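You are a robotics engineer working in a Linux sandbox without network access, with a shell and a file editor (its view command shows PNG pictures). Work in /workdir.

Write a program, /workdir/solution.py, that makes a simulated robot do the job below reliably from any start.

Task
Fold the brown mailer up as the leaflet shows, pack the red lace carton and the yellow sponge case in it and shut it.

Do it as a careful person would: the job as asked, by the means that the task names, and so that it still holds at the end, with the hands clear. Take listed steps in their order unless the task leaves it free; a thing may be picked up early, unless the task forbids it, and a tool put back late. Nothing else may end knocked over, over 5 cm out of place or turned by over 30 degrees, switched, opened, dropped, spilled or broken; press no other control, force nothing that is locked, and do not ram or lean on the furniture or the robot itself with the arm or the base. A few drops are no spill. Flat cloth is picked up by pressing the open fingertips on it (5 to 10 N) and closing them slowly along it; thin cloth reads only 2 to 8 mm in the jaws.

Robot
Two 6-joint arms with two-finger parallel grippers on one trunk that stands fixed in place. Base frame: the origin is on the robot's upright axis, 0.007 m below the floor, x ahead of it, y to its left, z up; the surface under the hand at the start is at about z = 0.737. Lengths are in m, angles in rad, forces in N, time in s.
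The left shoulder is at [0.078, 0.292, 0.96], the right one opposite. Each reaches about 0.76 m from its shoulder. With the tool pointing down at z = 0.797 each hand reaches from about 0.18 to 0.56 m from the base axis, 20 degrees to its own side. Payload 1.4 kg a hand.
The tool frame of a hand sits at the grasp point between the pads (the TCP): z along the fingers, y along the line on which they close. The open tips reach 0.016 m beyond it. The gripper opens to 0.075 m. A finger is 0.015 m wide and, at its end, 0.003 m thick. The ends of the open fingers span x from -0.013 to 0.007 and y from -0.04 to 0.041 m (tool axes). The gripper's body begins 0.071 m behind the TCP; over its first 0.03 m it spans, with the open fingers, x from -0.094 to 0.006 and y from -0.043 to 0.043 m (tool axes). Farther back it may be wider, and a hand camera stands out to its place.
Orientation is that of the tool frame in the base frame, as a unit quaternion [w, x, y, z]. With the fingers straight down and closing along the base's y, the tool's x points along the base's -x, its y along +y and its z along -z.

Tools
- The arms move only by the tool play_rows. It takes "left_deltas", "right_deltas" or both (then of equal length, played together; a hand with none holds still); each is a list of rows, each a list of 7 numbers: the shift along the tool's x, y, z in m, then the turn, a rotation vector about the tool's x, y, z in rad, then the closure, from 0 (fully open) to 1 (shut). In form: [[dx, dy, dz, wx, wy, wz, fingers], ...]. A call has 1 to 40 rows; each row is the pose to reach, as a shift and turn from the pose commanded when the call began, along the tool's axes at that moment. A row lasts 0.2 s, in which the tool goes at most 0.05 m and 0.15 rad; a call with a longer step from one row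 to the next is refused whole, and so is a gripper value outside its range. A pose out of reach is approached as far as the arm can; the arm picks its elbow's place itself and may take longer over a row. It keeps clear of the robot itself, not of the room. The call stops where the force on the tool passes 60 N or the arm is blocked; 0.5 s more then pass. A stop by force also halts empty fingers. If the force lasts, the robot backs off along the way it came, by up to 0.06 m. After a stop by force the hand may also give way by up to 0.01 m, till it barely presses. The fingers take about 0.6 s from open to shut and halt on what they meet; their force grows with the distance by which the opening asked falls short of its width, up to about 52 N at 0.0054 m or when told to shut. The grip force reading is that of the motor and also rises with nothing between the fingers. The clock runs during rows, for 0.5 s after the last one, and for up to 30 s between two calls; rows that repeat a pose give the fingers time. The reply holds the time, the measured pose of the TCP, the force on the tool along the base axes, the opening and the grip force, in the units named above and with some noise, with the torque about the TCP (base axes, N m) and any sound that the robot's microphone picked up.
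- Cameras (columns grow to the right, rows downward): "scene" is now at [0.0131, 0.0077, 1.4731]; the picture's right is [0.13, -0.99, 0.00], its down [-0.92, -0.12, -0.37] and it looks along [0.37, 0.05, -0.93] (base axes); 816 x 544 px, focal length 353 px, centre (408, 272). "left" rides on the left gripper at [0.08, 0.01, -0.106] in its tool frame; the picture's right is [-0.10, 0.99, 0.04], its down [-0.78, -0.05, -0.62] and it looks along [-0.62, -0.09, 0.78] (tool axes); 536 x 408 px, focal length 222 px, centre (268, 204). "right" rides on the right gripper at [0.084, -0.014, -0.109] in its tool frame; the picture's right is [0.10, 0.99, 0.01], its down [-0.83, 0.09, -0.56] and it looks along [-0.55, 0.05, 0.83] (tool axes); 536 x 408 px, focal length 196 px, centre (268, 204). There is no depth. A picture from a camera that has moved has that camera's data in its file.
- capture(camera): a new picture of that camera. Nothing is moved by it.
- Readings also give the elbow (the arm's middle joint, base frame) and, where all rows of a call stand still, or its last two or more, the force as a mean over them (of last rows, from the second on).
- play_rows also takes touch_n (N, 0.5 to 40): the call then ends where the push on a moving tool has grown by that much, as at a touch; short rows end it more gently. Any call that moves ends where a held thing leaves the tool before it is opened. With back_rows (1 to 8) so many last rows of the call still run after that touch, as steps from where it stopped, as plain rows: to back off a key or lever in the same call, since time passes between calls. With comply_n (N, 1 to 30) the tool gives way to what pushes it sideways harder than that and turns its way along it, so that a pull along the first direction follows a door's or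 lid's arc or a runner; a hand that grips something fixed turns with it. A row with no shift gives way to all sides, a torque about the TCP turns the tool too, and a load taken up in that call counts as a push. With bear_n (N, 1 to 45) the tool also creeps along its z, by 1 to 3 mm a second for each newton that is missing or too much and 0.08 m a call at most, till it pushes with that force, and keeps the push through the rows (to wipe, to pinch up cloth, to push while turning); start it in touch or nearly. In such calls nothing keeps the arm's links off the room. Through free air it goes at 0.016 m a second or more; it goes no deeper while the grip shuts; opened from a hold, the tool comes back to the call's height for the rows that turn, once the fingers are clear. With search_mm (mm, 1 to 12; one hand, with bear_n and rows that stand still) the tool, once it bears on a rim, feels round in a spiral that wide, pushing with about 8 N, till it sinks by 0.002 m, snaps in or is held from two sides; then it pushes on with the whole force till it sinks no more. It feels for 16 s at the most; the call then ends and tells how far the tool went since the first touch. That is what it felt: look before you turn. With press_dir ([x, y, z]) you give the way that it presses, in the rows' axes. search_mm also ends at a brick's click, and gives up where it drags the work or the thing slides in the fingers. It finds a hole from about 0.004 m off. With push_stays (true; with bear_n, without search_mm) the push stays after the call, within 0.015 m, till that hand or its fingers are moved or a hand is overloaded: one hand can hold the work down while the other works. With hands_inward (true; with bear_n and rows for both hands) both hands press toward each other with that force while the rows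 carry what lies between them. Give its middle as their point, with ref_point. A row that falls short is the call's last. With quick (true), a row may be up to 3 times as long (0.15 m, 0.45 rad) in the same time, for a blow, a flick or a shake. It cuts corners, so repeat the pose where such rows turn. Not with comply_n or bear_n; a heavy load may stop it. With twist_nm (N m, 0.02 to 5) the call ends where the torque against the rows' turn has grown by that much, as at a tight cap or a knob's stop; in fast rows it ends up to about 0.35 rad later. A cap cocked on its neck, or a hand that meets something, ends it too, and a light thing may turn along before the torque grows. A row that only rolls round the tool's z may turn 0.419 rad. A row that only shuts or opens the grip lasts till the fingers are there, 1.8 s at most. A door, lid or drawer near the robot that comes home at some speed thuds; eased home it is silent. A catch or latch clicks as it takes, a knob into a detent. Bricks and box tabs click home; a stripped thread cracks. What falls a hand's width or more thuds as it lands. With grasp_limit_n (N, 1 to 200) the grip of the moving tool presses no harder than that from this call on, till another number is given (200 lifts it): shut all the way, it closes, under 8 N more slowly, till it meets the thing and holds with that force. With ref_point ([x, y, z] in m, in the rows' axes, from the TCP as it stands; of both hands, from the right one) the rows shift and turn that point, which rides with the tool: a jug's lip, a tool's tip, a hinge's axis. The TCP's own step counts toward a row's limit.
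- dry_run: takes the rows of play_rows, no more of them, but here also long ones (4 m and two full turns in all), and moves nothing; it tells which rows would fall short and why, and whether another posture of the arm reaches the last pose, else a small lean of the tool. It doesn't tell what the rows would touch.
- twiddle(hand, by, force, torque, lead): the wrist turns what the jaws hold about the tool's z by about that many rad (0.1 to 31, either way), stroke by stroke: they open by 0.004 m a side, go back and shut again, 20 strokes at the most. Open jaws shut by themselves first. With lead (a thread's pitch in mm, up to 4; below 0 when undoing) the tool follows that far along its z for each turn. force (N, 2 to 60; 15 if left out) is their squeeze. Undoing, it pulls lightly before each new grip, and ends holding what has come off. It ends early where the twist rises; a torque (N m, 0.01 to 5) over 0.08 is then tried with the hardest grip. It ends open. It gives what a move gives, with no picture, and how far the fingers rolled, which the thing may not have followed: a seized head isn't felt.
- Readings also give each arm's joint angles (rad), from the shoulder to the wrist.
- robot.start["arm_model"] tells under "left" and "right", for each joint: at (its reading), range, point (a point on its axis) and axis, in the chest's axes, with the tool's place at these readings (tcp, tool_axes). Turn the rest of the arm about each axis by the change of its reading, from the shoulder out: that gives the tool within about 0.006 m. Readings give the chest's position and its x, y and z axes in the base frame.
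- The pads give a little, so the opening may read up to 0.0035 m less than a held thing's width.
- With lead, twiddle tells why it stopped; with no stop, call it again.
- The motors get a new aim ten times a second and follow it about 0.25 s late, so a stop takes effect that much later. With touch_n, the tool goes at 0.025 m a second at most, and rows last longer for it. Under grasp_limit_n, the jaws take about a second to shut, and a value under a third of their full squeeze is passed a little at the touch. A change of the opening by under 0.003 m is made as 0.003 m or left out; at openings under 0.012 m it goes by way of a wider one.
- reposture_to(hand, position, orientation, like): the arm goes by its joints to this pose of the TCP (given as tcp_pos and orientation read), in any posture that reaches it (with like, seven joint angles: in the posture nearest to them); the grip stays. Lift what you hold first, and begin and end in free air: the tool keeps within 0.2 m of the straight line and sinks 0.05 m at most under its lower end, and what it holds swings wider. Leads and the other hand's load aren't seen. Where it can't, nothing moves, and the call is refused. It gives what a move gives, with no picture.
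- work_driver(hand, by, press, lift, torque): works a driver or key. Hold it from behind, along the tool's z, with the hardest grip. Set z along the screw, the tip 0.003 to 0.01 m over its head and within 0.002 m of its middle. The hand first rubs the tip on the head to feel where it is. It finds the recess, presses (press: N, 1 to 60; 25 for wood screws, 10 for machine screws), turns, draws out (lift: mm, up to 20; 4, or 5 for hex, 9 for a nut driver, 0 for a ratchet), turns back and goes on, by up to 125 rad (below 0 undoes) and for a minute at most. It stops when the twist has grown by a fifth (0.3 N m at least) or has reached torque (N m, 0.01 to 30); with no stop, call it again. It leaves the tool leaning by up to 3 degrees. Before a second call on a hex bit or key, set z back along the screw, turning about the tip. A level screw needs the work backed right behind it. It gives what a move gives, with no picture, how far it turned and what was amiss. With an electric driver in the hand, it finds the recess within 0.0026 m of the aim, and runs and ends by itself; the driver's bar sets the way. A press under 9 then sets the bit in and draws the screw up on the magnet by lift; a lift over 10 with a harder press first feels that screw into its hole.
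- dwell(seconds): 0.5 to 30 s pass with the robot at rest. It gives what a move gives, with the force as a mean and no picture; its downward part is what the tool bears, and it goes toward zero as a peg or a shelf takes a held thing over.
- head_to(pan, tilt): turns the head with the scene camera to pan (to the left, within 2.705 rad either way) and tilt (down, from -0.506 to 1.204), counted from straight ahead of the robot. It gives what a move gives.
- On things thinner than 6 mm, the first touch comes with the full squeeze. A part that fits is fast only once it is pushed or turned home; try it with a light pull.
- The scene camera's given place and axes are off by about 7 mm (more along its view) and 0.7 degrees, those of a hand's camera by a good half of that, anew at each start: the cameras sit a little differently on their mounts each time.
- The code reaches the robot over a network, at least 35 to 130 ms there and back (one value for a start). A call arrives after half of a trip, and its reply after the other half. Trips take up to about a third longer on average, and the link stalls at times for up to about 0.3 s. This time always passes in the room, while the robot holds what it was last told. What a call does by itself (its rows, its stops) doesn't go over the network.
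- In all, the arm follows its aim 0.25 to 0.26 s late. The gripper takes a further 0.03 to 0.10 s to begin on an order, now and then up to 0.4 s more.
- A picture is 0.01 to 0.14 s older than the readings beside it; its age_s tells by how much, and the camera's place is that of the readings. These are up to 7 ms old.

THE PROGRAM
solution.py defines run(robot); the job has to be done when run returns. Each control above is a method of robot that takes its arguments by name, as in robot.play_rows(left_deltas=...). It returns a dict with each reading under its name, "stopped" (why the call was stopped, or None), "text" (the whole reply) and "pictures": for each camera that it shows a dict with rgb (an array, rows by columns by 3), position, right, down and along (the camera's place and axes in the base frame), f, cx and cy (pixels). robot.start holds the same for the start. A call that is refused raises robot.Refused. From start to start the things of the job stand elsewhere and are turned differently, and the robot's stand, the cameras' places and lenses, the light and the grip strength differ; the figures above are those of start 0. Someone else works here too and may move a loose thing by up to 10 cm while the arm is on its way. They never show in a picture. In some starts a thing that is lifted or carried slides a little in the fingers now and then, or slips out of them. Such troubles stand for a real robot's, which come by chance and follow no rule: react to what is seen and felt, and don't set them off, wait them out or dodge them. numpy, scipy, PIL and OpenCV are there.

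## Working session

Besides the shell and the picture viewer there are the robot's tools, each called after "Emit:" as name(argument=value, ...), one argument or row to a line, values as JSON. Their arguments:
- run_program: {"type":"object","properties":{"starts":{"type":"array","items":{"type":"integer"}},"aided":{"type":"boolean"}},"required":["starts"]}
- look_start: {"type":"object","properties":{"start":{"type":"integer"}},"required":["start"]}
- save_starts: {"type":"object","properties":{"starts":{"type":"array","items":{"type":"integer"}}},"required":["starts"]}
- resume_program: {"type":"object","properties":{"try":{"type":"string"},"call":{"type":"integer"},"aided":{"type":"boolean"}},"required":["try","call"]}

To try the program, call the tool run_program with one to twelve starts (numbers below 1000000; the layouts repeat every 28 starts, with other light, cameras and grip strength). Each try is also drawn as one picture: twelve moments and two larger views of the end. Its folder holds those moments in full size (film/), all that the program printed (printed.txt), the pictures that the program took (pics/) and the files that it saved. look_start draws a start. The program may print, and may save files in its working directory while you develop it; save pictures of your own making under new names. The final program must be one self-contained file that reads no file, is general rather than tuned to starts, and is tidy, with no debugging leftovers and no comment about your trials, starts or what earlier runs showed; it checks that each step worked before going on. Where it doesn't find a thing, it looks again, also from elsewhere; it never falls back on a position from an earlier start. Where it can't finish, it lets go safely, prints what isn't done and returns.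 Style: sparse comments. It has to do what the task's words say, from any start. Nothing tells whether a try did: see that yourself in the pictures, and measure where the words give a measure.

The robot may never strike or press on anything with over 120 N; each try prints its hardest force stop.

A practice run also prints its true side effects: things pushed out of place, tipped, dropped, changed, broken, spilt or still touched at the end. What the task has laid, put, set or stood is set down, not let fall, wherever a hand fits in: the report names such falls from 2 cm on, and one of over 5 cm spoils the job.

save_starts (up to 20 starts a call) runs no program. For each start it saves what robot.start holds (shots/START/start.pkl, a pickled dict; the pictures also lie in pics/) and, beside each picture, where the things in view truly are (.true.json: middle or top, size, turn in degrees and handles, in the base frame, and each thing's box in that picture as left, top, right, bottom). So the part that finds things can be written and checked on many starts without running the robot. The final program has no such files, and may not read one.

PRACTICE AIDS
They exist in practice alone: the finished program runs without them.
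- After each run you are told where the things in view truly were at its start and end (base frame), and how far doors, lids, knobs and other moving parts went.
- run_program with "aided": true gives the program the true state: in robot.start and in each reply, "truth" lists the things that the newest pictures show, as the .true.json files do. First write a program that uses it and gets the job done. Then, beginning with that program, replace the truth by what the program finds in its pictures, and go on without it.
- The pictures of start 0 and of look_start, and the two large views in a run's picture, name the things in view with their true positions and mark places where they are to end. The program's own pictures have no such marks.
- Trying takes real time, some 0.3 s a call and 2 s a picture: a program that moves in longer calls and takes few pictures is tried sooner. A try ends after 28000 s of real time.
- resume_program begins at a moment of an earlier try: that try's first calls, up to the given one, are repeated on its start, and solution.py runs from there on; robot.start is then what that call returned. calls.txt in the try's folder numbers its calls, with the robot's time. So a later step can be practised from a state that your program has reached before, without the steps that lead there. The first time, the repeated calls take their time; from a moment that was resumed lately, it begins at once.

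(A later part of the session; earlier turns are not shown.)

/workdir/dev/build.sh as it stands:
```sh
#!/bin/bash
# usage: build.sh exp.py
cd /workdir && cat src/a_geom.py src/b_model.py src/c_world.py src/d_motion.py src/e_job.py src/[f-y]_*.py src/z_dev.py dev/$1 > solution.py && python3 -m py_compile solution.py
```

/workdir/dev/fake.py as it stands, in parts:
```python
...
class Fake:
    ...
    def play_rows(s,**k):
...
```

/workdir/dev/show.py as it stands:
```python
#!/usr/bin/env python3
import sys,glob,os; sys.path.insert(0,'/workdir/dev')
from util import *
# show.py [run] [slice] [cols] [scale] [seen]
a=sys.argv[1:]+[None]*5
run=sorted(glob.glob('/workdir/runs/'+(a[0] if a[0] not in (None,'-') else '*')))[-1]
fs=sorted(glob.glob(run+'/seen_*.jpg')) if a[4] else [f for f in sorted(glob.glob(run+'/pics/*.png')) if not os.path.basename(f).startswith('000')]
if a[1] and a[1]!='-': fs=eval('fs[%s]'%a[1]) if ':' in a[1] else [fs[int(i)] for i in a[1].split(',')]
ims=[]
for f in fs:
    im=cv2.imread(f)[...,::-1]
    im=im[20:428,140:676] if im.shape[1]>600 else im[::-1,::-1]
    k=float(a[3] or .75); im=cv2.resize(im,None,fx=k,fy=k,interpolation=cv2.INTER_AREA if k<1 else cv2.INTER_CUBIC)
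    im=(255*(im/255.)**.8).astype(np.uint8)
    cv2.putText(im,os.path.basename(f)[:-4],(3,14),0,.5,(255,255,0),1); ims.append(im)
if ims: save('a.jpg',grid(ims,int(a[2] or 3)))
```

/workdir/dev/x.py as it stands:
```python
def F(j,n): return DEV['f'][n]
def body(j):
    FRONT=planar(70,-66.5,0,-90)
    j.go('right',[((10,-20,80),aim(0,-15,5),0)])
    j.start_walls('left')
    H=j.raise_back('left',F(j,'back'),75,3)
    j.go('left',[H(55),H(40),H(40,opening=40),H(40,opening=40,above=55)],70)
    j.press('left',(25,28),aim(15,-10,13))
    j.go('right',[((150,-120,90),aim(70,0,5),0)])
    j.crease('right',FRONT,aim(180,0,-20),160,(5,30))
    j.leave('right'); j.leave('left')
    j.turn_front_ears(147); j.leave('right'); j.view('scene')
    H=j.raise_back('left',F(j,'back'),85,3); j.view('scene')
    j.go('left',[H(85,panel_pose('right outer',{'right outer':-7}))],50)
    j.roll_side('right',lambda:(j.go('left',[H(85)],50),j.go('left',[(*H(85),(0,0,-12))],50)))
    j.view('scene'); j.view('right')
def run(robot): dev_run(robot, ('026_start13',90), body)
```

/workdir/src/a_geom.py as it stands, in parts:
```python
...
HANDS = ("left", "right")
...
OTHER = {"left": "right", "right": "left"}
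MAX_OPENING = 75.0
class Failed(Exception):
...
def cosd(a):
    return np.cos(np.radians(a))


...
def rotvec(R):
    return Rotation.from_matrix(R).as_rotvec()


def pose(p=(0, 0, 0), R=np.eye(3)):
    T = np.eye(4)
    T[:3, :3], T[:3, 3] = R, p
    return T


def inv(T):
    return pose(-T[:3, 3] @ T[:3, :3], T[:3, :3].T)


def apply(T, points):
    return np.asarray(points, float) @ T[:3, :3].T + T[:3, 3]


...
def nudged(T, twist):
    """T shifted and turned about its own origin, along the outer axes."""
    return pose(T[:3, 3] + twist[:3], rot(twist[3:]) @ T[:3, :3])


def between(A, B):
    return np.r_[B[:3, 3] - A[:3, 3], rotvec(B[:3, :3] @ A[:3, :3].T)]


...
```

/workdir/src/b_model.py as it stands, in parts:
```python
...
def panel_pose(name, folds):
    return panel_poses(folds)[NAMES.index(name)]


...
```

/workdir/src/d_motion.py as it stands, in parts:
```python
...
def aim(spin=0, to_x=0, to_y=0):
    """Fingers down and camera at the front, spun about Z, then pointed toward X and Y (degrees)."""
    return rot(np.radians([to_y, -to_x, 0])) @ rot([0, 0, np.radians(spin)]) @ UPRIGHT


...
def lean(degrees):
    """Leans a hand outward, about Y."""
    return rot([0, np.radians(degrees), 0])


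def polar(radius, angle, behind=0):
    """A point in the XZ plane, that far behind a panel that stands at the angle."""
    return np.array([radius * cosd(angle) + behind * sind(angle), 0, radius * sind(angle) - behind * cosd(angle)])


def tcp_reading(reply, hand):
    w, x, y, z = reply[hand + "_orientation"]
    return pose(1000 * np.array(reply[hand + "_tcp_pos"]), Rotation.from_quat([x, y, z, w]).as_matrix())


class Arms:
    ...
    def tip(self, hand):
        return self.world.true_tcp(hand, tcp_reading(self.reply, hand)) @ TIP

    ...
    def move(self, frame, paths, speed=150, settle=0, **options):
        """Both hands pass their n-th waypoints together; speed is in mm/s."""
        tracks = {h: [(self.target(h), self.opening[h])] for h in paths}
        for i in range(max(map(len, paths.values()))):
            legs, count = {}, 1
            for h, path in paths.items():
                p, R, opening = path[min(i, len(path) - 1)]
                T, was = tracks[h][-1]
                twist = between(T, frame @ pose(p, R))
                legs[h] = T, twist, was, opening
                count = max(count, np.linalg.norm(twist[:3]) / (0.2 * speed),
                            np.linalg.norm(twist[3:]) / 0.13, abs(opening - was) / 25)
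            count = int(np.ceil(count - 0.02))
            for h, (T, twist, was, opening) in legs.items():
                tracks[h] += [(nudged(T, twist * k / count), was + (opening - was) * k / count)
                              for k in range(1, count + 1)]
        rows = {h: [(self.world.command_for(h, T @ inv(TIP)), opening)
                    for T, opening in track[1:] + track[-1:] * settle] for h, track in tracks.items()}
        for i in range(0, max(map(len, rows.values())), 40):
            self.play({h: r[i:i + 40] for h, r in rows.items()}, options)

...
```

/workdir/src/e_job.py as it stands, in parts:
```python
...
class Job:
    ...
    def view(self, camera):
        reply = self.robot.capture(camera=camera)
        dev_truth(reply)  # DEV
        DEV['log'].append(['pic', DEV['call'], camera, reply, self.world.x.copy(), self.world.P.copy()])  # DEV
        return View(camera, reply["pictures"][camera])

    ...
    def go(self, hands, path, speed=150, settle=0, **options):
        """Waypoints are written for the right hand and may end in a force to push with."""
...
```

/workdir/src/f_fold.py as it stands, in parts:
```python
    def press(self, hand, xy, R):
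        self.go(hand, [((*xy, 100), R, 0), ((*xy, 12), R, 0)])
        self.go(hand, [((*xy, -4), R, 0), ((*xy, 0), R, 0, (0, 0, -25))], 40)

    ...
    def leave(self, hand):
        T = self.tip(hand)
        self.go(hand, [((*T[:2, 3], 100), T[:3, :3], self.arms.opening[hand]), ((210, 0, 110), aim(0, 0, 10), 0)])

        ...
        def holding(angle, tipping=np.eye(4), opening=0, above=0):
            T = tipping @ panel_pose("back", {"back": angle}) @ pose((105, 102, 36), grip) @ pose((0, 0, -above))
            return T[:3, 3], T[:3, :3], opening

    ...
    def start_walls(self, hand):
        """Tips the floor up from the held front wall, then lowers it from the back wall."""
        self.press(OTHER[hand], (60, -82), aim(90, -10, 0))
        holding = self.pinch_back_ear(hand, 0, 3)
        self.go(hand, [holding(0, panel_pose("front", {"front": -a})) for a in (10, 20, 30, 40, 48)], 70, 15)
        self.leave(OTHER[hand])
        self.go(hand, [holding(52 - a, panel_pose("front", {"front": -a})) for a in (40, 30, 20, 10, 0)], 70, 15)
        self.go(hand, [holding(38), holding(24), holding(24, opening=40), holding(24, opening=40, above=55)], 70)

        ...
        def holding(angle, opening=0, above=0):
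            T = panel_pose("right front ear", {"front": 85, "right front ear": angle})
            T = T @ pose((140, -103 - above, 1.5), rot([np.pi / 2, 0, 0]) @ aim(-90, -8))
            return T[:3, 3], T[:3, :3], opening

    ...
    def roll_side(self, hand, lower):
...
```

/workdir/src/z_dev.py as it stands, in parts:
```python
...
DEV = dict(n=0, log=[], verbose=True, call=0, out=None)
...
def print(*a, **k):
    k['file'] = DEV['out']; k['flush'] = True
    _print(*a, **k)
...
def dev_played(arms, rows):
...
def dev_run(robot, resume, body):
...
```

```bash
cd /workdir; python3 - <<'EOF'
s=open('/workdir/src/f_fold.py').read()
s=s.replace('''        self.leave(OTHER[hand])
        self.go(hand, [holding(52 - a, panel_pose("front", {"front": -a})) for a in (40, 30, 20, 10, 0)], 70, 15)
''','''        self.go(OTHER[hand], [((60, -82, 25), aim(90, -10, 0), 0)])
        self.go(hand, [holding(54 - a, panel_pose("front", {"front": -a})) for a in (40, 30, 20, 10, 0)], 70)
        self.press(OTHER[hand], (60, -35), aim(90, -10, 0), 25)
''').replace('''xy, R):
        self.go(hand, [((*xy, 100)''','''xy, R, height=100):
        self.go(hand, [((*xy, height)''')
open('/workdir/src/f_fold.py','w').write(s)
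s=open('/workdir/dev/x.py').read()
s=s.replace("DEV['f'][n]","DEV['f'].get(n,30)").replace("    j.press('left',(25,28),aim(15,-10,13))\n    j.go('right',[((150,-120,90),aim(70,0,5),0)])\n","    j.go('right',[((60,-35,60),aim(90,-10,0),0),((80,-130,70),aim(90,-20,0),0)])\n    j.press('left',(25,28),aim(15,-10,13))\n").replace(",160,",",154,")
open('/workdir/dev/x.py','w').write(s)
EOF
dev/build.sh x.py; python3 dev/fake.py
```

```text
fake ok, 129 s
```

Emit:
resume_program(
  try="026_start13",
  call=90,
  aided=true,
)

```text
start 13: the program ran to its end; ended at 323 s after 51 calls; force stops 0; side effects: mailer left back ear is still touched; mailer right side is still touched; mailer right inner is still touched; picture: runs/037_start13/film.png
truly, at the start (base frame, m): brown mailer middle [0.386, 0.013, 0.733], turned -95.0 degrees; red lace carton middle [0.41, 0.41, 0.741], turned 165.0 degrees; brown mailer inside top [0.39, 0.013, 0.735], turned -95.0 degrees; yellow sponge case middle [0.406, -0.316, 0.741], turned -24.0 degrees; brown mailer right front ear middle [0.278, -0.113, 0.733], turned to -0.0 degrees (shut 90.0, open 0.0); brown mailer left wall top middle [0.402, 0.187, 0.733], turned to 0.0 degrees (shut 90.0, open 0.0); brown mailer left outer wall middle [0.399, 0.152, 0.733], turned to 0.0 degrees (shut 90.0, open 0.0); brown mailer left front ear middle [0.302, 0.156, 0.733], turned to -0.0 degrees (shut 90.0, open 0.0); brown mailer right outer wall middle [0.374, -0.126, 0.733], turned to 0.0 degrees (shut 90.0, open 0.0); brown mailer left inner wall middle [0.405, 0.221, 0.733], turned to 0.0 degrees (shut 90.0, open 0.0); brown mailer right wall top middle [0.371, -0.161, 0.733], turned to 0.0 degrees (shut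 90.0, open 0.0); brown mailer right inner wall middle [0.368, -0.195, 0.733], turned to 0.0 degrees (shut 90.0, open 0.0); brown mailer front wall middle [0.289, 0.022, 0.733], turned to 0.0 degrees (shut 90.0, open 0.0); brown mailer left back ear middle [0.495, 0.139, 0.733], turned to 0.0 degrees (shut 90.0, open 0.0); brown mailer right back ear middle [0.471, -0.13, 0.733], turned to 0.0 degrees (shut 90.0, open 0.0); brown mailer back wall middle [0.484, 0.004, 0.733], turned to -0.0 degrees (shut 90.0, open 0.0)
truly, at the end (base frame, m): brown mailer middle [0.389, 0.014, 0.734], turned -95.0 degrees; red lace carton middle [0.41, 0.41, 0.741], turned 165.0 degrees; brown mailer inside top [0.393, 0.014, 0.735], turned -95.0 degrees; yellow sponge case middle [0.406, -0.316, 0.741], turned -24.0 degrees; brown mailer right inner wall middle [0.38, -0.08, 0.77], turned to 101.4 degrees (shut 90.0, open 0.0); brown mailer right outer wall middle [0.378, -0.094, 0.765], turned to 89.1 degrees (shut 90.0, open 0.0); brown mailer left back ear middle [0.438, 0.114, 0.767], turned to 90.9 degrees (shut 90.0, open 0.0); brown mailer right wall top middle [0.379, -0.092, 0.798], turned to 62.3 degrees (shut 90.0, open 0.0); brown mailer right back ear middle [0.419, -0.094, 0.767], turned to 89.5 degrees (shut 90.0, open 0.0); brown mailer right front ear middle [0.338, -0.087, 0.768], turned to 89.4 degrees (shut 90.0, open 0.0); brown mailer left outer wall middle [0.402, 0.154, 0.734], turned to 0.7 degrees (shut 90.0, open 0.0); brown mailer left front ear middle [0.357, 0.125, 0.767], turned to 84.0 degrees (shut 90.0, open 0.0); brown mailer left wall top middle [0.405, 0.188, 0.734], turned to -0.1 degrees (shut 90.0, open 0.0); brown mailer left lid wing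 middle [0.48, 0.127, 0.863], turned to 0.0 degrees (shut 90.0, open 0.0); brown mailer back wall middle [0.458, 0.008, 0.766], turned to 83.4 degrees (shut 90.0, open 0.0); brown mailer left inner wall middle [0.408, 0.222, 0.735], turned to 0.1 degrees (shut 90.0, open 0.0)
truly, parts that move: brown mailer right front ear turns from 90 (shut) to 0 (open) degrees: -0 at the start, -39.7 to 145.3 on the way, 89.4 at the end; brown mailer left wall top turns from 90 (shut) to 0 (open) degrees: 0 at the start, -0.1 to 0 on the way, -0.1 at the end; brown mailer left outer wall turns from 90 (shut) to 0 (open) degrees: 0 at the start, 0 to 6.1 on the way, 0.7 at the end; brown mailer left front ear turns from 90 (shut) to 0 (open) degrees: -0 at the start, -39.7 to 147 on the way, 84 at the end; brown mailer right outer wall turns from 90 (shut) to 0 (open) degrees: 0 at the start, -0.2 to 91.1 on the way, 89.1 at the end; brown mailer left inner wall turns from 90 (shut) to 0 (open) degrees: 0 at the start, 0 to 0.1 on the way, 0.1 at the end; brown mailer right wall top turns from 90 (shut) to 0 (open) degrees: 0 at the start, -0.1 to 67.8 on the way, 62.3 at the end; brown mailer right inner wall turns from 90 (shut) to 0 (open) degrees: 0 at the start, 0 to 101.4 on the way, 101.4 at the end
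```

```bash
cd /workdir; dev/log | tail -n +8
```

```text
#97 t215 | l [-106,21,149] e[-1,1,-1] F[1,2,-2] w2 | R [60,-81,24] e[0,1,-1] F[3,-1,0] w0 BOX[0.364,0.015,0.789] -94.0 43 front=34 back=5 Router=-0
#98 t217 | L [-105,58,50] e[0,-2,0] F[0,-4,5] w2 BOX[0.384,0.011,0.735] -95.0 2 front=24 back=52
#99 t218 | R [60,-34,13] e[0,1,1] F[5,-3,2] w0 
#100 t220 | l [-107,55,47] e[-2,-4,-4] F[-1,-1,0] w2 | R [61,-35,0] e[-5,8,11] F[-1,-1,23] w0 BOX[0.383,0.012,0.733] -94.0 0 
#101 t223 | L [-106,61,96] e[-1,1,0] F[1,3,-1] w40 back=21 Lbe=87
#102 t225 | L [-106,88,48] e[-1,1,2] F[-1,-1,1] w40 
#103 t227 | L [-106,87,48] e[-1,0,2] F[-1,-3,0] w2 Lbe=90
#104 t232 | L [-106,46,49] e[-1,3,4] F[0,-3,7] w2 back=67
#105 t236 | L [-106,51,101] e[-1,0,-1] F[0,2,-2] w40 back=29 Lbe=87
#106 t238 | R [81,-130,70] e[1,0,0] F[-3,4,-1] w0 
#107 t239 | L [-25,26,10] e[0,-2,-2] F[-2,-4,1] w0 
#108 t241 | L [-28,21,0] e[11,8,16] F[0,0,30] w0 
#109 t242 | R [69,-144,1] e[-1,-3,0] F[0,-1,3] w0 
#110 t243 | R [70,-129,1] e[0,-8,0] F[1,-5,2] w0 
#111 t245 | R [71,-113,28] e[1,-10,-4] F[-4,1,-7] w0 front=45
#112 t247 | R [71,-81,40] e[1,-13,-8] F[3,-8,0] w0 front=75
#113 t254 | R [72,-37,18] e[2,-13,-4] F[2,-13,14] w0 front=150 Lfe=-40 Rfe=-40
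#114 t257 | R [71,-106,90] e[1,0,0] F[3,-2,0] w0 front=86 Lfe=-18 Rfe=-18
#115 t260 | R [213,0,110] e[3,0,0] F[3,-5,0] w0 
#116 t263 | L [-208,0,109] e[2,0,-1] F[1,7,-1] w0 
#117 t266 | L [-140,-65,39] e[-1,-2,1] F[0,-1,3] w60 | R [140,-62,40] e[1,2,2] F[-1,0,4] w60 BOX[0.387,0.011,0.739] -93.0 4 front=80 Lfe=-14
#118 t268 | L [-140,-65,38] e[-1,-2,0] F[-1,-2,0] w2 | R [141,-62,39] e[2,1,1] F[1,0,0] w2 BOX[0.384,0.01,0.74] -94.0 6 back=27 Lfe=10 Rfe=9
#119 t277 | L [-70,-52,38] e[5,-1,-1] F[4,2,-1] w2 BOX[0.384,0.011,0.74] -94.0 4 front=81 Lfe=147
#120 t279 | L [-107,-34,40] e[1,1,0] F[1,4,-1] w2 | r [140,-63,39] e[0,1,1] F[0,-1,0] w2 BOX[0.384,0.012,0.74] -94.0 5 Lfe=86
#121 t288 | l [-109,-35,40] e[-1,0,-1] F[0,-1,-2] w2 | R [75,-50,40] e[-1,1,1] F[4,-2,2] w2 BOX[0.384,0.015,0.739] -94.0 4 Rfe=145
#122 t290 | R [107,-36,41] e[-1,-1,0] F[-3,5,-3] w2 BOX[0.383,0.014,0.739] -95.0 5 Rfe=85
#123 t293 | L [-109,-42,110] e[-1,-1,-1] F[-2,-3,-2] w40 | R [108,-40,110] e[0,1,-1] F[-3,5,-1] w40 BOX[0.383,0.014,0.733] -95.0 0 Lfe=84 Rfe=83
#124 t294 | R [210,-1,110] e[0,-1,0] F[-2,5,-1] w0 
  TRUE [0.383, 0.014, 0.733] -95.0 tilt 0 front=80 back=27 Lfe=84 Lbe=87 Louter=1 Rfe=83 Rbe=84
#126 t297 | L [-105,82,50] e[0,0,2] F[-1,-3,1] w40 
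#127 t299 | L [-105,82,50] e[0,0,2] F[-1,0,0] w2 BOX[0.382,0.013,0.734] -95.0 0 Lbe=91
#128 t304 | L [-105,38,42] e[0,3,2] F[1,-1,5] w2 BOX[0.385,0.012,0.733] -96.0 0 back=83
  TRUE [0.385, 0.012, 0.733] -96.0 tilt 0 back=83 Lfe=84 Lbe=91 Rfe=83
#130 t305 | L [-111,37,42] e[-1,2,2] F[1,2,2] w2 BOX[0.388,0.014,0.745] -95.0 6 Lbe=90 Louter=6
#131 t308 | R [235,9,23] e[0,1,1] F[1,2,-1] w0 
#132 t308 | L [-106,37,43] e[-1,2,3] F[-1,0,-4] w2 BOX[0.388,0.013,0.735] -95.0 1 Louter=1 Router=9 Rtop=4 Rinner=4
#133 t310 | L [-106,36,39] e[5,19,22] F[-1,-5,14] w2 BOX[0.388,0.013,0.733] -95.0 0 Lbe=90
#134 t311 | R [213,8,70] e[5,0,-3] F[4,4,-1] w0 Router=23 Rtop=13 Rinner=12
#135 t313 | R [155,8,109] e[3,0,-3] F[1,-1,-4] w0 BOX[0.388,0.014,0.733] -95.0 0 Router=60 Rtop=11 Rinner=8
#136 t314 | R [145,8,97] e[2,0,0] F[2,-2,1] w75 Rfe=88 Rbe=88 Router=82 Rtop=10
#137 t316 | R [111,8,85] e[3,0,-1] F[3,-1,1] w75 Rfe=92 Rbe=93 Router=91 Rtop=26 Rinner=13
#138 t318 | R [83,11,59] e[-1,3,3] F[4,-3,4] w60 Rfe=96 Rbe=97 Rtop=62 Rinner=18
#139 t320 | R [85,13,40] e[-1,5,4] F[1,-1,6] w51 Rbe=98 Rtop=68 Rinner=45
#140 t321 | R [91,14,29] e[-2,6,5] F[4,-2,5] w34 Rfe=92 Rbe=90 Rtop=63 Rinner=82
#141 t322 | l [-107,38,42] e[4,21,25] F[0,0,3] w2 | R [97,15,26] e[-2,7,5] F[1,-1,1] w21 BOX[0.389,0.014,0.734] -95.0 0 Rfe=89 Router=89 Rinner=101 stopped in row 1 (right hand): the held th
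Traceback (most recent call last):
  File "solution.py", line 787, in dev_run
    body(job)
  File "solution.py", line 818, in body
    j.roll_side('right',lambda:(j.go('left',[H(85)],50),j.go('left',[(*H(85),(0,0,-12))],50)))
  File "solution.py", line 703, in roll_side
    self.go(hand, [over(a) for a in angles], 40)
  File "solution.py", line 563, in go
    self.arms.move(np.eye(4), paths, speed, settle, **options)
  File "solution.py", line 516, in move
    self.play({h: r[i:i + 40] for h, r in rows.items()}, options)
  File "solution.py", line 532, in play
    raise Failed("a move fell short: " + str(self.reply["stopped"] or "out of reach"))
<run_path>.Failed: a move fell short: stopped in row 1 (right hand): the held thing left the tool; the commanded pose is now the measured one
```

```bash
cd /workdir; grep '#141' runs/037_start13/log.txt | cut -c150-; python3 -c "
import cv2,numpy as np
im=cv2.imread('runs/037_start13/film.png'); print(im.shape)
import glob
a=cv2.imread(sorted(glob.glob('runs/037_start13/film/*'))[-1]); print(a.shape)
cv2.imwrite('pics/a.jpg',np.hstack([cv2.resize(a[100:340,250:610],(600,400)),im[600:,690:1230]]))"
```

```text
topped in row 1 (right hand): the held thing left the tool; the commanded pose is now the measured one
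(1000, 1280, 3)
(400, 640, 3)
```

View /workdir/pics/a.jpg

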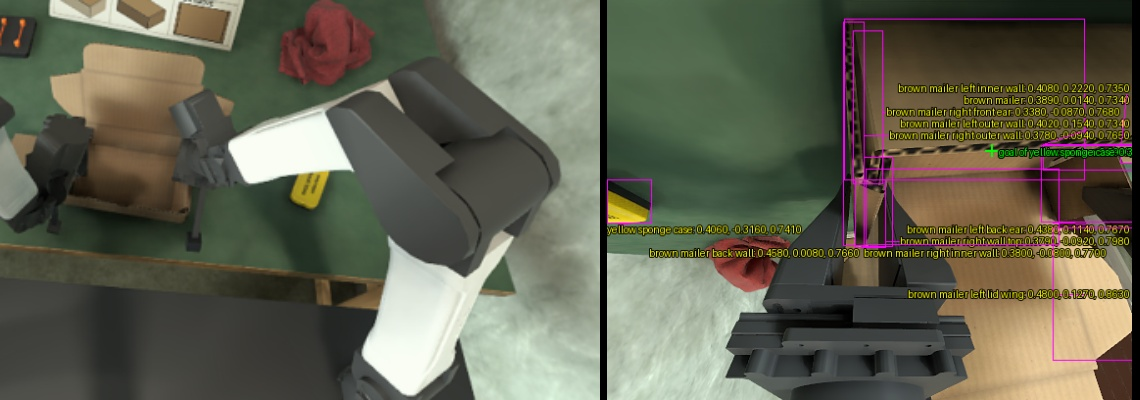

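```bash
cd /workdir; python3 - <<'EOF'
s=open('/workdir/src/d_motion.py').read()
a=s.index("        for i in range(0, max(map(len, rows.values())), 40):")
s=s[:a]+'''        while any(rows.values()):
            rows = self.play(rows, options)

    def play(self, rows, options):
        """Plays as many rows as fit in a call and gives back those that are left."""
        deltas = {}
        for h, track in rows.items():
            steps = [(inv(self.command[h]) @ T, opening) for T, opening in track[:40]]
            deltas[h + "_deltas"] = [np.r_[D[:3, 3] / 1000, rotvec(D[:3, :3]),
                                           np.clip(1 - opening / MAX_OPENING, 0, 1)].tolist()
                                     for D, opening in steps]
        self.reply = self.robot.play_rows(**deltas, **options)
        for h, track in rows.items():
            self.command[h], self.opening[h] = track[:40][-1]
        dev_played(self, rows)  # DEV
        stop = self.reply["stopped"]
        if not stop and "out of reach" not in self.reply["text"]:
            return {h: track[40:] for h, track in rows.items()}
        count = max(map(len, rows.values()))
        rows = {h: rows.get(h) or [(self.command[h], self.opening[h])] * count for h in HANDS}
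        self.command = {h: tcp_reading(self.reply, h) for h in HANDS}
        if "left the tool" not in str(stop):
            raise Failed("a move fell short: " + str(stop or "out of reach"))
        done = min(int(re.search(r"row (\\d+)", stop)[1]), count) - 1
        return {h: [(nudged(self.command[h], between(self.command[h], track[done][0]) / 2), track[done][1])]
                + track[done:] for h, track in rows.items()}
'''
open('/workdir/src/d_motion.py','w').write(s)
s=open('/workdir/src/a_geom.py').read()
s=s.replace("import cv2\n","import re\n\nimport cv2\n")
open('/workdir/src/a_geom.py','w').write(s)
EOF
cat > dev/x.py <<'EOF'
def F(j,n): return DEV['f'].get(n,30)
def body(j):
    R=aim(0,0,30)
    j.go('right',[((99,8,21),lean(7)@R,21),((105,8,20),R,10)],40)
    j.go('right',[((105,8,20),R,0)],settle=3)
    j.go('right',[((105,8,20),R,30)],settle=3)
    j.go('right',[((105,8,20),R,0)],settle=3)
    T=j.tip('left'); j.go('left',[(T[:3,3],T[:3,:3],0),(T[:3,3],T[:3,:3],30),(apply(T,(0,0,-50)),T[:3,:3],30),((200,-20,110),aim(0,0,25),0)],100)
    def H(a):
        T=panel_pose('right outer',{'right outer':-a})@pose((105,8,20),R); return T[:3,3],T[:3,:3],0
    j.go('right',[H(7)],50)
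    j.roll_side('left',lambda:j.go('right',[H(0),(*H(0),(0,0,-8))],50))
    j.go(HANDS,[((105,8,20),R,0),((105,8,20),R,30),((105,-20,100),R,30),((220,-20,130),R,30)])
    j.view('scene'); j.view('right')
def run(robot): dev_run(robot, ('037_start13',140), body)
EOF
dev/build.sh x.py; python3 dev/fake.py
```

```text
fake ok, 31 s
```

Emit:
resume_program(
  try="037_start13",
  call=140,
  aided=true,
)

```text
start 13: the program ran to its end; ended at 358 s after 21 calls; force stops 0; side effects: none; picture: runs/038_start13/film.png
truly, at the start (base frame, m): brown mailer middle [0.386, 0.013, 0.733], turned -95.0 degrees; red lace carton middle [0.41, 0.41, 0.741], turned 165.0 degrees; brown mailer inside top [0.39, 0.013, 0.735], turned -95.0 degrees; yellow sponge case middle [0.406, -0.316, 0.741], turned -24.0 degrees; brown mailer right front ear middle [0.278, -0.113, 0.733], turned to -0.0 degrees (shut 90.0, open 0.0); brown mailer left wall top middle [0.402, 0.187, 0.733], turned to 0.0 degrees (shut 90.0, open 0.0); brown mailer left outer wall middle [0.399, 0.152, 0.733], turned to 0.0 degrees (shut 90.0, open 0.0); brown mailer left front ear middle [0.302, 0.156, 0.733], turned to -0.0 degrees (shut 90.0, open 0.0); brown mailer right outer wall middle [0.374, -0.126, 0.733], turned to 0.0 degrees (shut 90.0, open 0.0); brown mailer left inner wall middle [0.405, 0.221, 0.733], turned to 0.0 degrees (shut 90.0, open 0.0); brown mailer right wall top middle [0.371, -0.161, 0.733], turned to 0.0 degrees (shut 90.0, open 0.0); brown mailer right inner wall middle [0.368, -0.195, 0.733], turned to 0.0 degrees (shut 90.0, open 0.0); brown mailer front wall middle [0.289, 0.022, 0.733], turned to 0.0 degrees (shut 90.0, open 0.0); brown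 mailer left back ear middle [0.495, 0.139, 0.733], turned to 0.0 degrees (shut 90.0, open 0.0); brown mailer right back ear middle [0.471, -0.13, 0.733], turned to 0.0 degrees (shut 90.0, open 0.0); brown mailer back wall middle [0.484, 0.004, 0.733], turned to -0.0 degrees (shut 90.0, open 0.0)
truly, at the end (base frame, m): brown mailer middle [0.374, 0.015, 0.733], turned -94.0 degrees; red lace carton middle [0.41, 0.41, 0.741], turned 165.0 degrees; brown mailer inside top [0.378, 0.015, 0.735], turned -94.0 degrees; yellow sponge case middle [0.406, -0.316, 0.741], turned -24.0 degrees; brown mailer left wall top middle [0.385, 0.163, 0.786], turned to 34.5 degrees (shut 90.0, open 0.0); brown mailer left inner wall middle [0.383, 0.139, 0.807], turned to 58.0 degrees (shut 90.0, open 0.0); brown mailer right wall top middle [0.363, -0.135, 0.784], turned to 32.1 degrees (shut 90.0, open 0.0); brown mailer right inner wall middle [0.365, -0.109, 0.804], turned to 66.2 degrees (shut 90.0, open 0.0); brown mailer left outer wall middle [0.383, 0.143, 0.758], turned to 50.8 degrees (shut 90.0, open 0.0); brown mailer right outer wall middle [0.364, -0.114, 0.757], turned to 48.6 degrees (shut 90.0, open 0.0); brown mailer left front ear middle [0.342, 0.126, 0.767], turned to 84.2 degrees (shut 90.0, open 0.0); brown mailer right front ear middle [0.326, -0.09, 0.767], turned to 83.2 degrees (shut 90.0, open 0.0); brown mailer left back ear middle [0.451, 0.117, 0.776], turned to 85.2 degrees (shut 90.0, open 0.0); brown mailer right back ear middle [0.435, -0.098, 0.776], turned to 82.6 degrees (shut 90.0, open 0.0); brown mailer left lid wing middle [0.546, 0.123, 0.818], turned to 0.0 degrees (shut 90.0, open 0.0); brown mailer right lid wing middle [0.529, -0.117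, 0.818], turned to -0.0 degrees (shut 90.0, open 0.0)
truly, parts that move: brown mailer right front ear turns from 90 (shut) to 0 (open) degrees: -0 at the start, -39.7 to 145.3 on the way, 83.2 at the end; brown mailer left wall top turns from 90 (shut) to 0 (open) degrees: 0 at the start, -0.1 to 70 on the way, 34.5 at the end; brown mailer left outer wall turns from 90 (shut) to 0 (open) degrees: 0 at the start, 0 to 90.5 on the way, 50.8 at the end; brown mailer left front ear turns from 90 (shut) to 0 (open) degrees: -0 at the start, -39.7 to 147 on the way, 84.2 at the end; brown mailer right outer wall turns from 90 (shut) to 0 (open) degrees: 0 at the start, -0.2 to 91.1 on the way, 48.6 at the end; brown mailer left inner wall turns from 90 (shut) to 0 (open) degrees: 0 at the start, 0 to 110.7 on the way, 58 at the end; brown mailer right wall top turns from 90 (shut) to 0 (open) degrees: 0 at the start, -0.1 to 67.8 on the way, 32.1 at the end; brown mailer right inner wall turns from 90 (shut) to 0 (open) degrees: 0 at the start, 0 to 118.9 on the way, 66.2 at the end
```

```bash
cd /workdir; sed -i 's/1-190/1-260/' dev/log; dev/log; python3 dev/show.py - - 2 1.1
```

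```text
/workdir/runs/038_start13
#141 t322 | R [101,14,24] e[-4,6,4] F[3,-2,4] w12 BOX[0.388,0.014,0.733] -95.0 0 back=84 Lfe=84 Lbe=91 Rfe=90 Rbe=90 Router=90 Rtop=65 Rinner=111
#142 t324 | R [102,14,24] e[-3,6,4] F[-1,1,4] w8 Rinner=114
#143 t325 | R [100,12,23] e[-5,4,3] F[1,-2,1] w30 Rtop=59 Rinner=104
#144 t332 | R [102,10,22] e[-3,2,2] F[-2,2,0] w9 Rtop=62 Rinner=118
#145 t336 | L [-198,-20,111] e[2,0,1] F[-1,-1,-1] w0 front=83
#146 t337 | R [106,11,22] e[-1,3,2] F[-2,0,2] w9 BOX[0.387,0.014,0.746] -95.0 7 
#147 t339 | L [-235,9,22] e[-1,1,0] F[-2,2,-2] w0 BOX[0.388,0.013,0.745] -95.0 6 Lbe=87
#148 t340 | R [103,10,21] e[-6,10,7] F[-2,3,8] w9 BOX[0.388,0.014,0.735] -95.0 1 Louter=9 Ltop=5 Linner=4
#149 t342 | L [-213,10,72] e[-4,2,-1] F[-3,5,-2] w0 BOX[0.388,0.014,0.734] -95.0 1 Louter=24 Ltop=13 Linner=12
#150 t344 | L [-155,9,111] e[-3,1,-1] F[-1,2,-1] w0 BOX[0.388,0.014,0.734] -95.0 0 Louter=62 Ltop=8 Linner=7
#151 t345 | L [-144,9,100] e[-1,1,2] F[-1,-1,3] w75 Lfe=89 Lbe=89 Louter=86
#152 t347 | L [-111,9,86] e[-3,1,1] F[-3,-1,5] w75 BOX[0.388,0.013,0.734] -96.0 0 Lfe=91 Lbe=91 Louter=90 Ltop=30 Linner=13 Rtop=61 Rinner=119
#153 t349 | L [-85,11,58] e[-1,3,2] F[-4,-6,6] w60 BOX[0.388,0.013,0.733] -96.0 0 Ltop=67 Linner=18
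#154 t350 | L [-87,14,40] e[-1,6,4] F[-3,-3,4] w52 Ltop=69 Linner=46
#155 t351 | L [-94,14,29] e[0,6,5] F[-3,-3,4] w32 Lfe=90 Linner=79
#156 t353 | L [-99,14,24] e[0,6,3] F[-2,1,6] w21 Lbe=89 Louter=89 Linner=97
#157 t353 | L [-104,14,24] e[1,6,4] F[-2,-2,-1] w11 Linner=108
#158 t355 | L [-104,13,23] e[1,5,3] F[-1,0,3] w9 BOX[0.388,0.013,0.733] -95.0 0 Louter=90 Linner=111
#159 t358 | L [-220,-20,129] e[0,0,-1] F[0,-2,-1] w30 | R [218,-19,129] e[-2,1,-1] F[-2,4,0] w30 BOX[0.374,0.015,0.733] -94.0 0 Lfe=84 Lbe=85 Louter=51 Ltop=34 Linner=58 Rfe=83 Rbe=83 Router=49 Rtop=32 Rinner=66
  TRUE [0.374, 0.015, 0.733] -94.0 tilt 0 Lfe=84 Lbe=85 Louter=51 Ltop=34 Linner=58 Rfe=83 Rbe=83 Router=49 Rtop=32 Rinner=66
  TRUE [0.374, 0.015, 0.733] -94.0 tilt 0 Lfe=84 Lbe=85 Louter=51 Ltop=34 Linner=58 Rfe=83 Rbe=83 Router=49 Rtop=32 Rinner=66
```

View /workdir/pics/a.jpg

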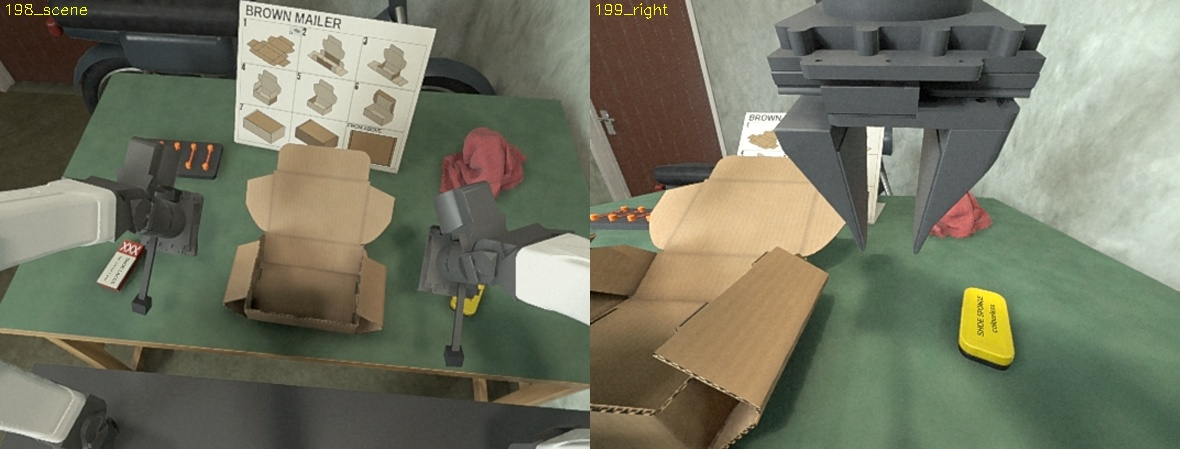

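```bash
cd /workdir; cat > dev/x.py <<'EOF'
def body(j):
    hand='right'
    def fingers(point, tilt, opening=0, to_y=30):
        R = lean(tilt) @ aim(0, 0, to_y)
        return point + np.array((0, 8, 0)) - opening / 2 * R[:, 1], R, opening
    def over(angle,r=45):
        tilt = np.interp(angle, (180, 210, 240, 270), (30, 25, 15, 0))
        point = polar(6.8, 45 + angle / 2) + polar(r, angle, 2) + (108.3, 0, 64.5)
        return fingers(point, tilt, MAX_OPENING if angle < 170 else (110 - point[0]) / cosd(tilt))
    grip = inv(panel_pose("back", {"back": 27}))[:3, :3] @ aim(0, 0, 3)
    T=panel_pose("back", {"back": 91}) @ pose((105, 102, 36), grip)
    j.go('left',[(T[:3,3],T[:3,:3],0,(0,0,-12))],40)
    j.go(hand,[fingers((88,0,78),25,35)],50)
    j.go(hand,[(*fingers((88,0,66),25,28),(0,0,-12))],30,10)
    for a,r in ((200,20),(220,28),(240,35),(255,42),(270,45)): j.go(hand,[over(a,r)],40)
    R=aim(0,0,30)
    j.go('right',[((105,8,20),R,0)],settle=3)
    j.go('right',[((105,8,20),R,0,(0,0,-25))],30,settle=3)
    j.go('right',[((105,8,20),R,0,(0,0,-25))],30,settle=3,grasp_limit_n=12)
    j.go('right',[((105,8,15),R,0)],30,grasp_limit_n=200)
    j.go('right',[((105,8,15),R,30)],settle=3)
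def run(robot): dev_run(robot, ('037_start13',138), body)
EOF
dev/build.sh x.py; python3 dev/fake.py
```

```text
fake ok, 21 s
```

Emit:
resume_program(
  try="037_start13",
  call=138,
  aided=true,
)

```text
start 13: the program ran to its end; ended at 340 s after 14 calls; force stops 0; side effects: mailer left back ear is still touched; picture: runs/039_start13/film.png
truly, at the start (base frame, m): brown mailer middle [0.386, 0.013, 0.733], turned -95.0 degrees; red lace carton middle [0.41, 0.41, 0.741], turned 165.0 degrees; brown mailer inside top [0.39, 0.013, 0.735], turned -95.0 degrees; yellow sponge case middle [0.406, -0.316, 0.741], turned -24.0 degrees; brown mailer right front ear middle [0.278, -0.113, 0.733], turned to -0.0 degrees (shut 90.0, open 0.0); brown mailer left wall top middle [0.402, 0.187, 0.733], turned to 0.0 degrees (shut 90.0, open 0.0); brown mailer left outer wall middle [0.399, 0.152, 0.733], turned to 0.0 degrees (shut 90.0, open 0.0); brown mailer left front ear middle [0.302, 0.156, 0.733], turned to -0.0 degrees (shut 90.0, open 0.0); brown mailer right outer wall middle [0.374, -0.126, 0.733], turned to 0.0 degrees (shut 90.0, open 0.0); brown mailer left inner wall middle [0.405, 0.221, 0.733], turned to 0.0 degrees (shut 90.0, open 0.0); brown mailer right wall top middle [0.371, -0.161, 0.733], turned to 0.0 degrees (shut 90.0, open 0.0); brown mailer right inner wall middle [0.368, -0.195, 0.733], turned to 0.0 degrees (shut 90.0, open 0.0); brown mailer front wall middle [0.289, 0.022, 0.733], turned to 0.0 degrees (shut 90.0, open 0.0); brown mailer left back ear middle [0.495, 0.139, 0.733], turned to 0.0 degrees (shut 90.0, open 0.0); brown mailer right back ear middle [0.471, -0.13, 0.733], turned to 0.0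 degrees (shut 90.0, open 0.0); brown mailer back wall middle [0.484, 0.004, 0.733], turned to -0.0 degrees (shut 90.0, open 0.0)
truly, at the end (base frame, m): brown mailer middle [0.384, 0.011, 0.735], turned -97.0 degrees; red lace carton middle [0.41, 0.41, 0.741], turned 165.0 degrees; brown mailer inside top [0.388, 0.011, 0.736], turned -97.0 degrees; yellow sponge case middle [0.406, -0.316, 0.741], turned -24.0 degrees; brown mailer right outer wall middle [0.37, -0.096, 0.767], turned to 89.9 degrees (shut 90.0, open 0.0); brown mailer right inner wall middle [0.371, -0.089, 0.77], turned to 109.2 degrees (shut 90.0, open 0.0); brown mailer left back ear middle [0.435, 0.11, 0.766], turned to 90.9 degrees (shut 90.0, open 0.0); brown mailer right back ear middle [0.409, -0.098, 0.768], turned to 89.6 degrees (shut 90.0, open 0.0); brown mailer right wall top middle [0.37, -0.093, 0.8], turned to 69.4 degrees (shut 90.0, open 0.0); brown mailer right front ear middle [0.332, -0.088, 0.768], turned to 89.6 degrees (shut 90.0, open 0.0); brown mailer left outer wall middle [0.401, 0.15, 0.734], turned to 0.5 degrees (shut 90.0, open 0.0); brown mailer left front ear middle [0.358, 0.124, 0.766], turned to 84.0 degrees (shut 90.0, open 0.0); brown mailer left wall top middle [0.405, 0.185, 0.734], turned to -0.1 degrees (shut 90.0, open 0.0); brown mailer left lid wing middle [0.475, 0.122, 0.863], turned to 0.0 degrees (shut 90.0, open 0.0); brown mailer back wall middle [0.452, 0.003, 0.767], turned to 85.4 degrees (shut 90.0, open 0.0); brown mailer left inner wall middle [0.41, 0.219, 0.734], turned to 0.1 degrees (shut 90.0, open 0.0)
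truly, parts that move: brown mailer right front ear turns from 90 (shut) to 0 (open) degrees: -0 at the start, -39.7 to 145.3 on the way, 89.6 at the end; brown mailer left wall top turns from 90 (shut) to 0 (open) degrees: 0 at the start, -0.1 to 0 on the way, -0.1 at the end; brown mailer left outer wall turns from 90 (shut) to 0 (open) degrees: 0 at the start, 0 to 6.1 on the way, 0.5 at the end; brown mailer left front ear turns from 90 (shut) to 0 (open) degrees: -0 at the start, -39.7 to 147 on the way, 84 at the end; brown mailer right outer wall turns from 90 (shut) to 0 (open) degrees: 0 at the start, -0.2 to 91 on the way, 89.9 at the end; brown mailer left inner wall turns from 90 (shut) to 0 (open) degrees: 0 at the start, 0 to 0.1 on the way, 0.1 at the end; brown mailer right wall top turns from 90 (shut) to 0 (open) degrees: 0 at the start, -0.1 to 92.4 on the way, 69.4 at the end; brown mailer right inner wall turns from 90 (shut) to 0 (open) degrees: 0 at the start, 0 to 110.6 on the way, 109.2 at the end
```

```bash
cd /workdir; dev/log
```

```text
/workdir/runs/039_start13
#139 t318 | L [-104,34,38] e[6,18,26] F[-2,0,32] w2 BOX[0.388,0.014,0.734] -95.0 0 back=86 Lfe=84 Lbe=91 Rfe=94 Rbe=93 Router=90 Rtop=64 Rinner=17
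#140 t320 | R [101,12,73] e[-2,4,2] F[0,1,-1] w36 BOX[0.387,0.014,0.734] -96.0 0 Rfe=89 Rbe=89 Router=87 Rtop=55 Rinner=11
#141 t323 | R [102,9,58] e[-13,15,14] F[0,0,7] w29 BOX[0.387,0.013,0.734] -96.0 0 Rtop=79 Rinner=16
#142 t325 | R [96,10,59] e[0,2,2] F[2,0,4] w29 Rfe=94 Router=90 Rinner=13
#143 t326 | R [94,12,49] e[-1,4,4] F[4,-3,8] w32 Rbe=90 Rtop=86 Rinner=28
#144 t327 | l [-104,35,41] e[6,20,29] F[-1,-2,12] w2 | R [95,16,38] e[-1,8,5] F[1,0,2] w28 Rfe=92 Rtop=89 Rinner=54 stopped in row 2 (right hand): the held thing left the tool; the commanded pose is now the measured one
#145 t328 | L [-103,33,36] e[7,17,24] F[-1,0,33] w2 | R [95,14,37] e[-1,6,3] F[1,2,2] w28 Rtop=91
#146 t330 | R [99,14,27] e[-1,6,4] F[2,-1,4] w20 BOX[0.386,0.012,0.734] -96.0 1 Rfe=90 Router=89 Rtop=92 Rinner=71
#147 t331 | R [100,14,26] e[-5,6,7] F[6,-5,14] w19 BOX[0.386,0.012,0.734] -96.0 0 Rtop=90 Rinner=74
#148 t332 | R [100,14,26] e[-5,6,6] F[6,-4,13] w19 BOX[0.386,0.012,0.733] -96.0 0 Rtop=88 Rinner=75
#149 t335 | R [103,9,20] e[-15,27,18] F[5,-5,30] w18 BOX[0.387,0.012,0.734] -96.0 0 Router=90 Rtop=84 Rinner=80
#150 t336 | R [101,12,17] e[-16,29,15] F[0,0,16] w20 BOX[0.387,0.012,0.733] -96.0 0 Router=89
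#151 t338 | R [104,14,19] e[-1,6,4] F[-1,2,4] w8 BOX[0.386,0.013,0.734] -96.0 0 Router=90 Rtop=70 Rinner=111
#152 t340 | l [-101,33,36] e[9,17,24] F[-2,-1,33] w2 | R [105,8,15] e[0,0,0] F[0,-1,1] w30 BOX[0.384,0.011,0.735] -97.0 1 Rinner=109
```

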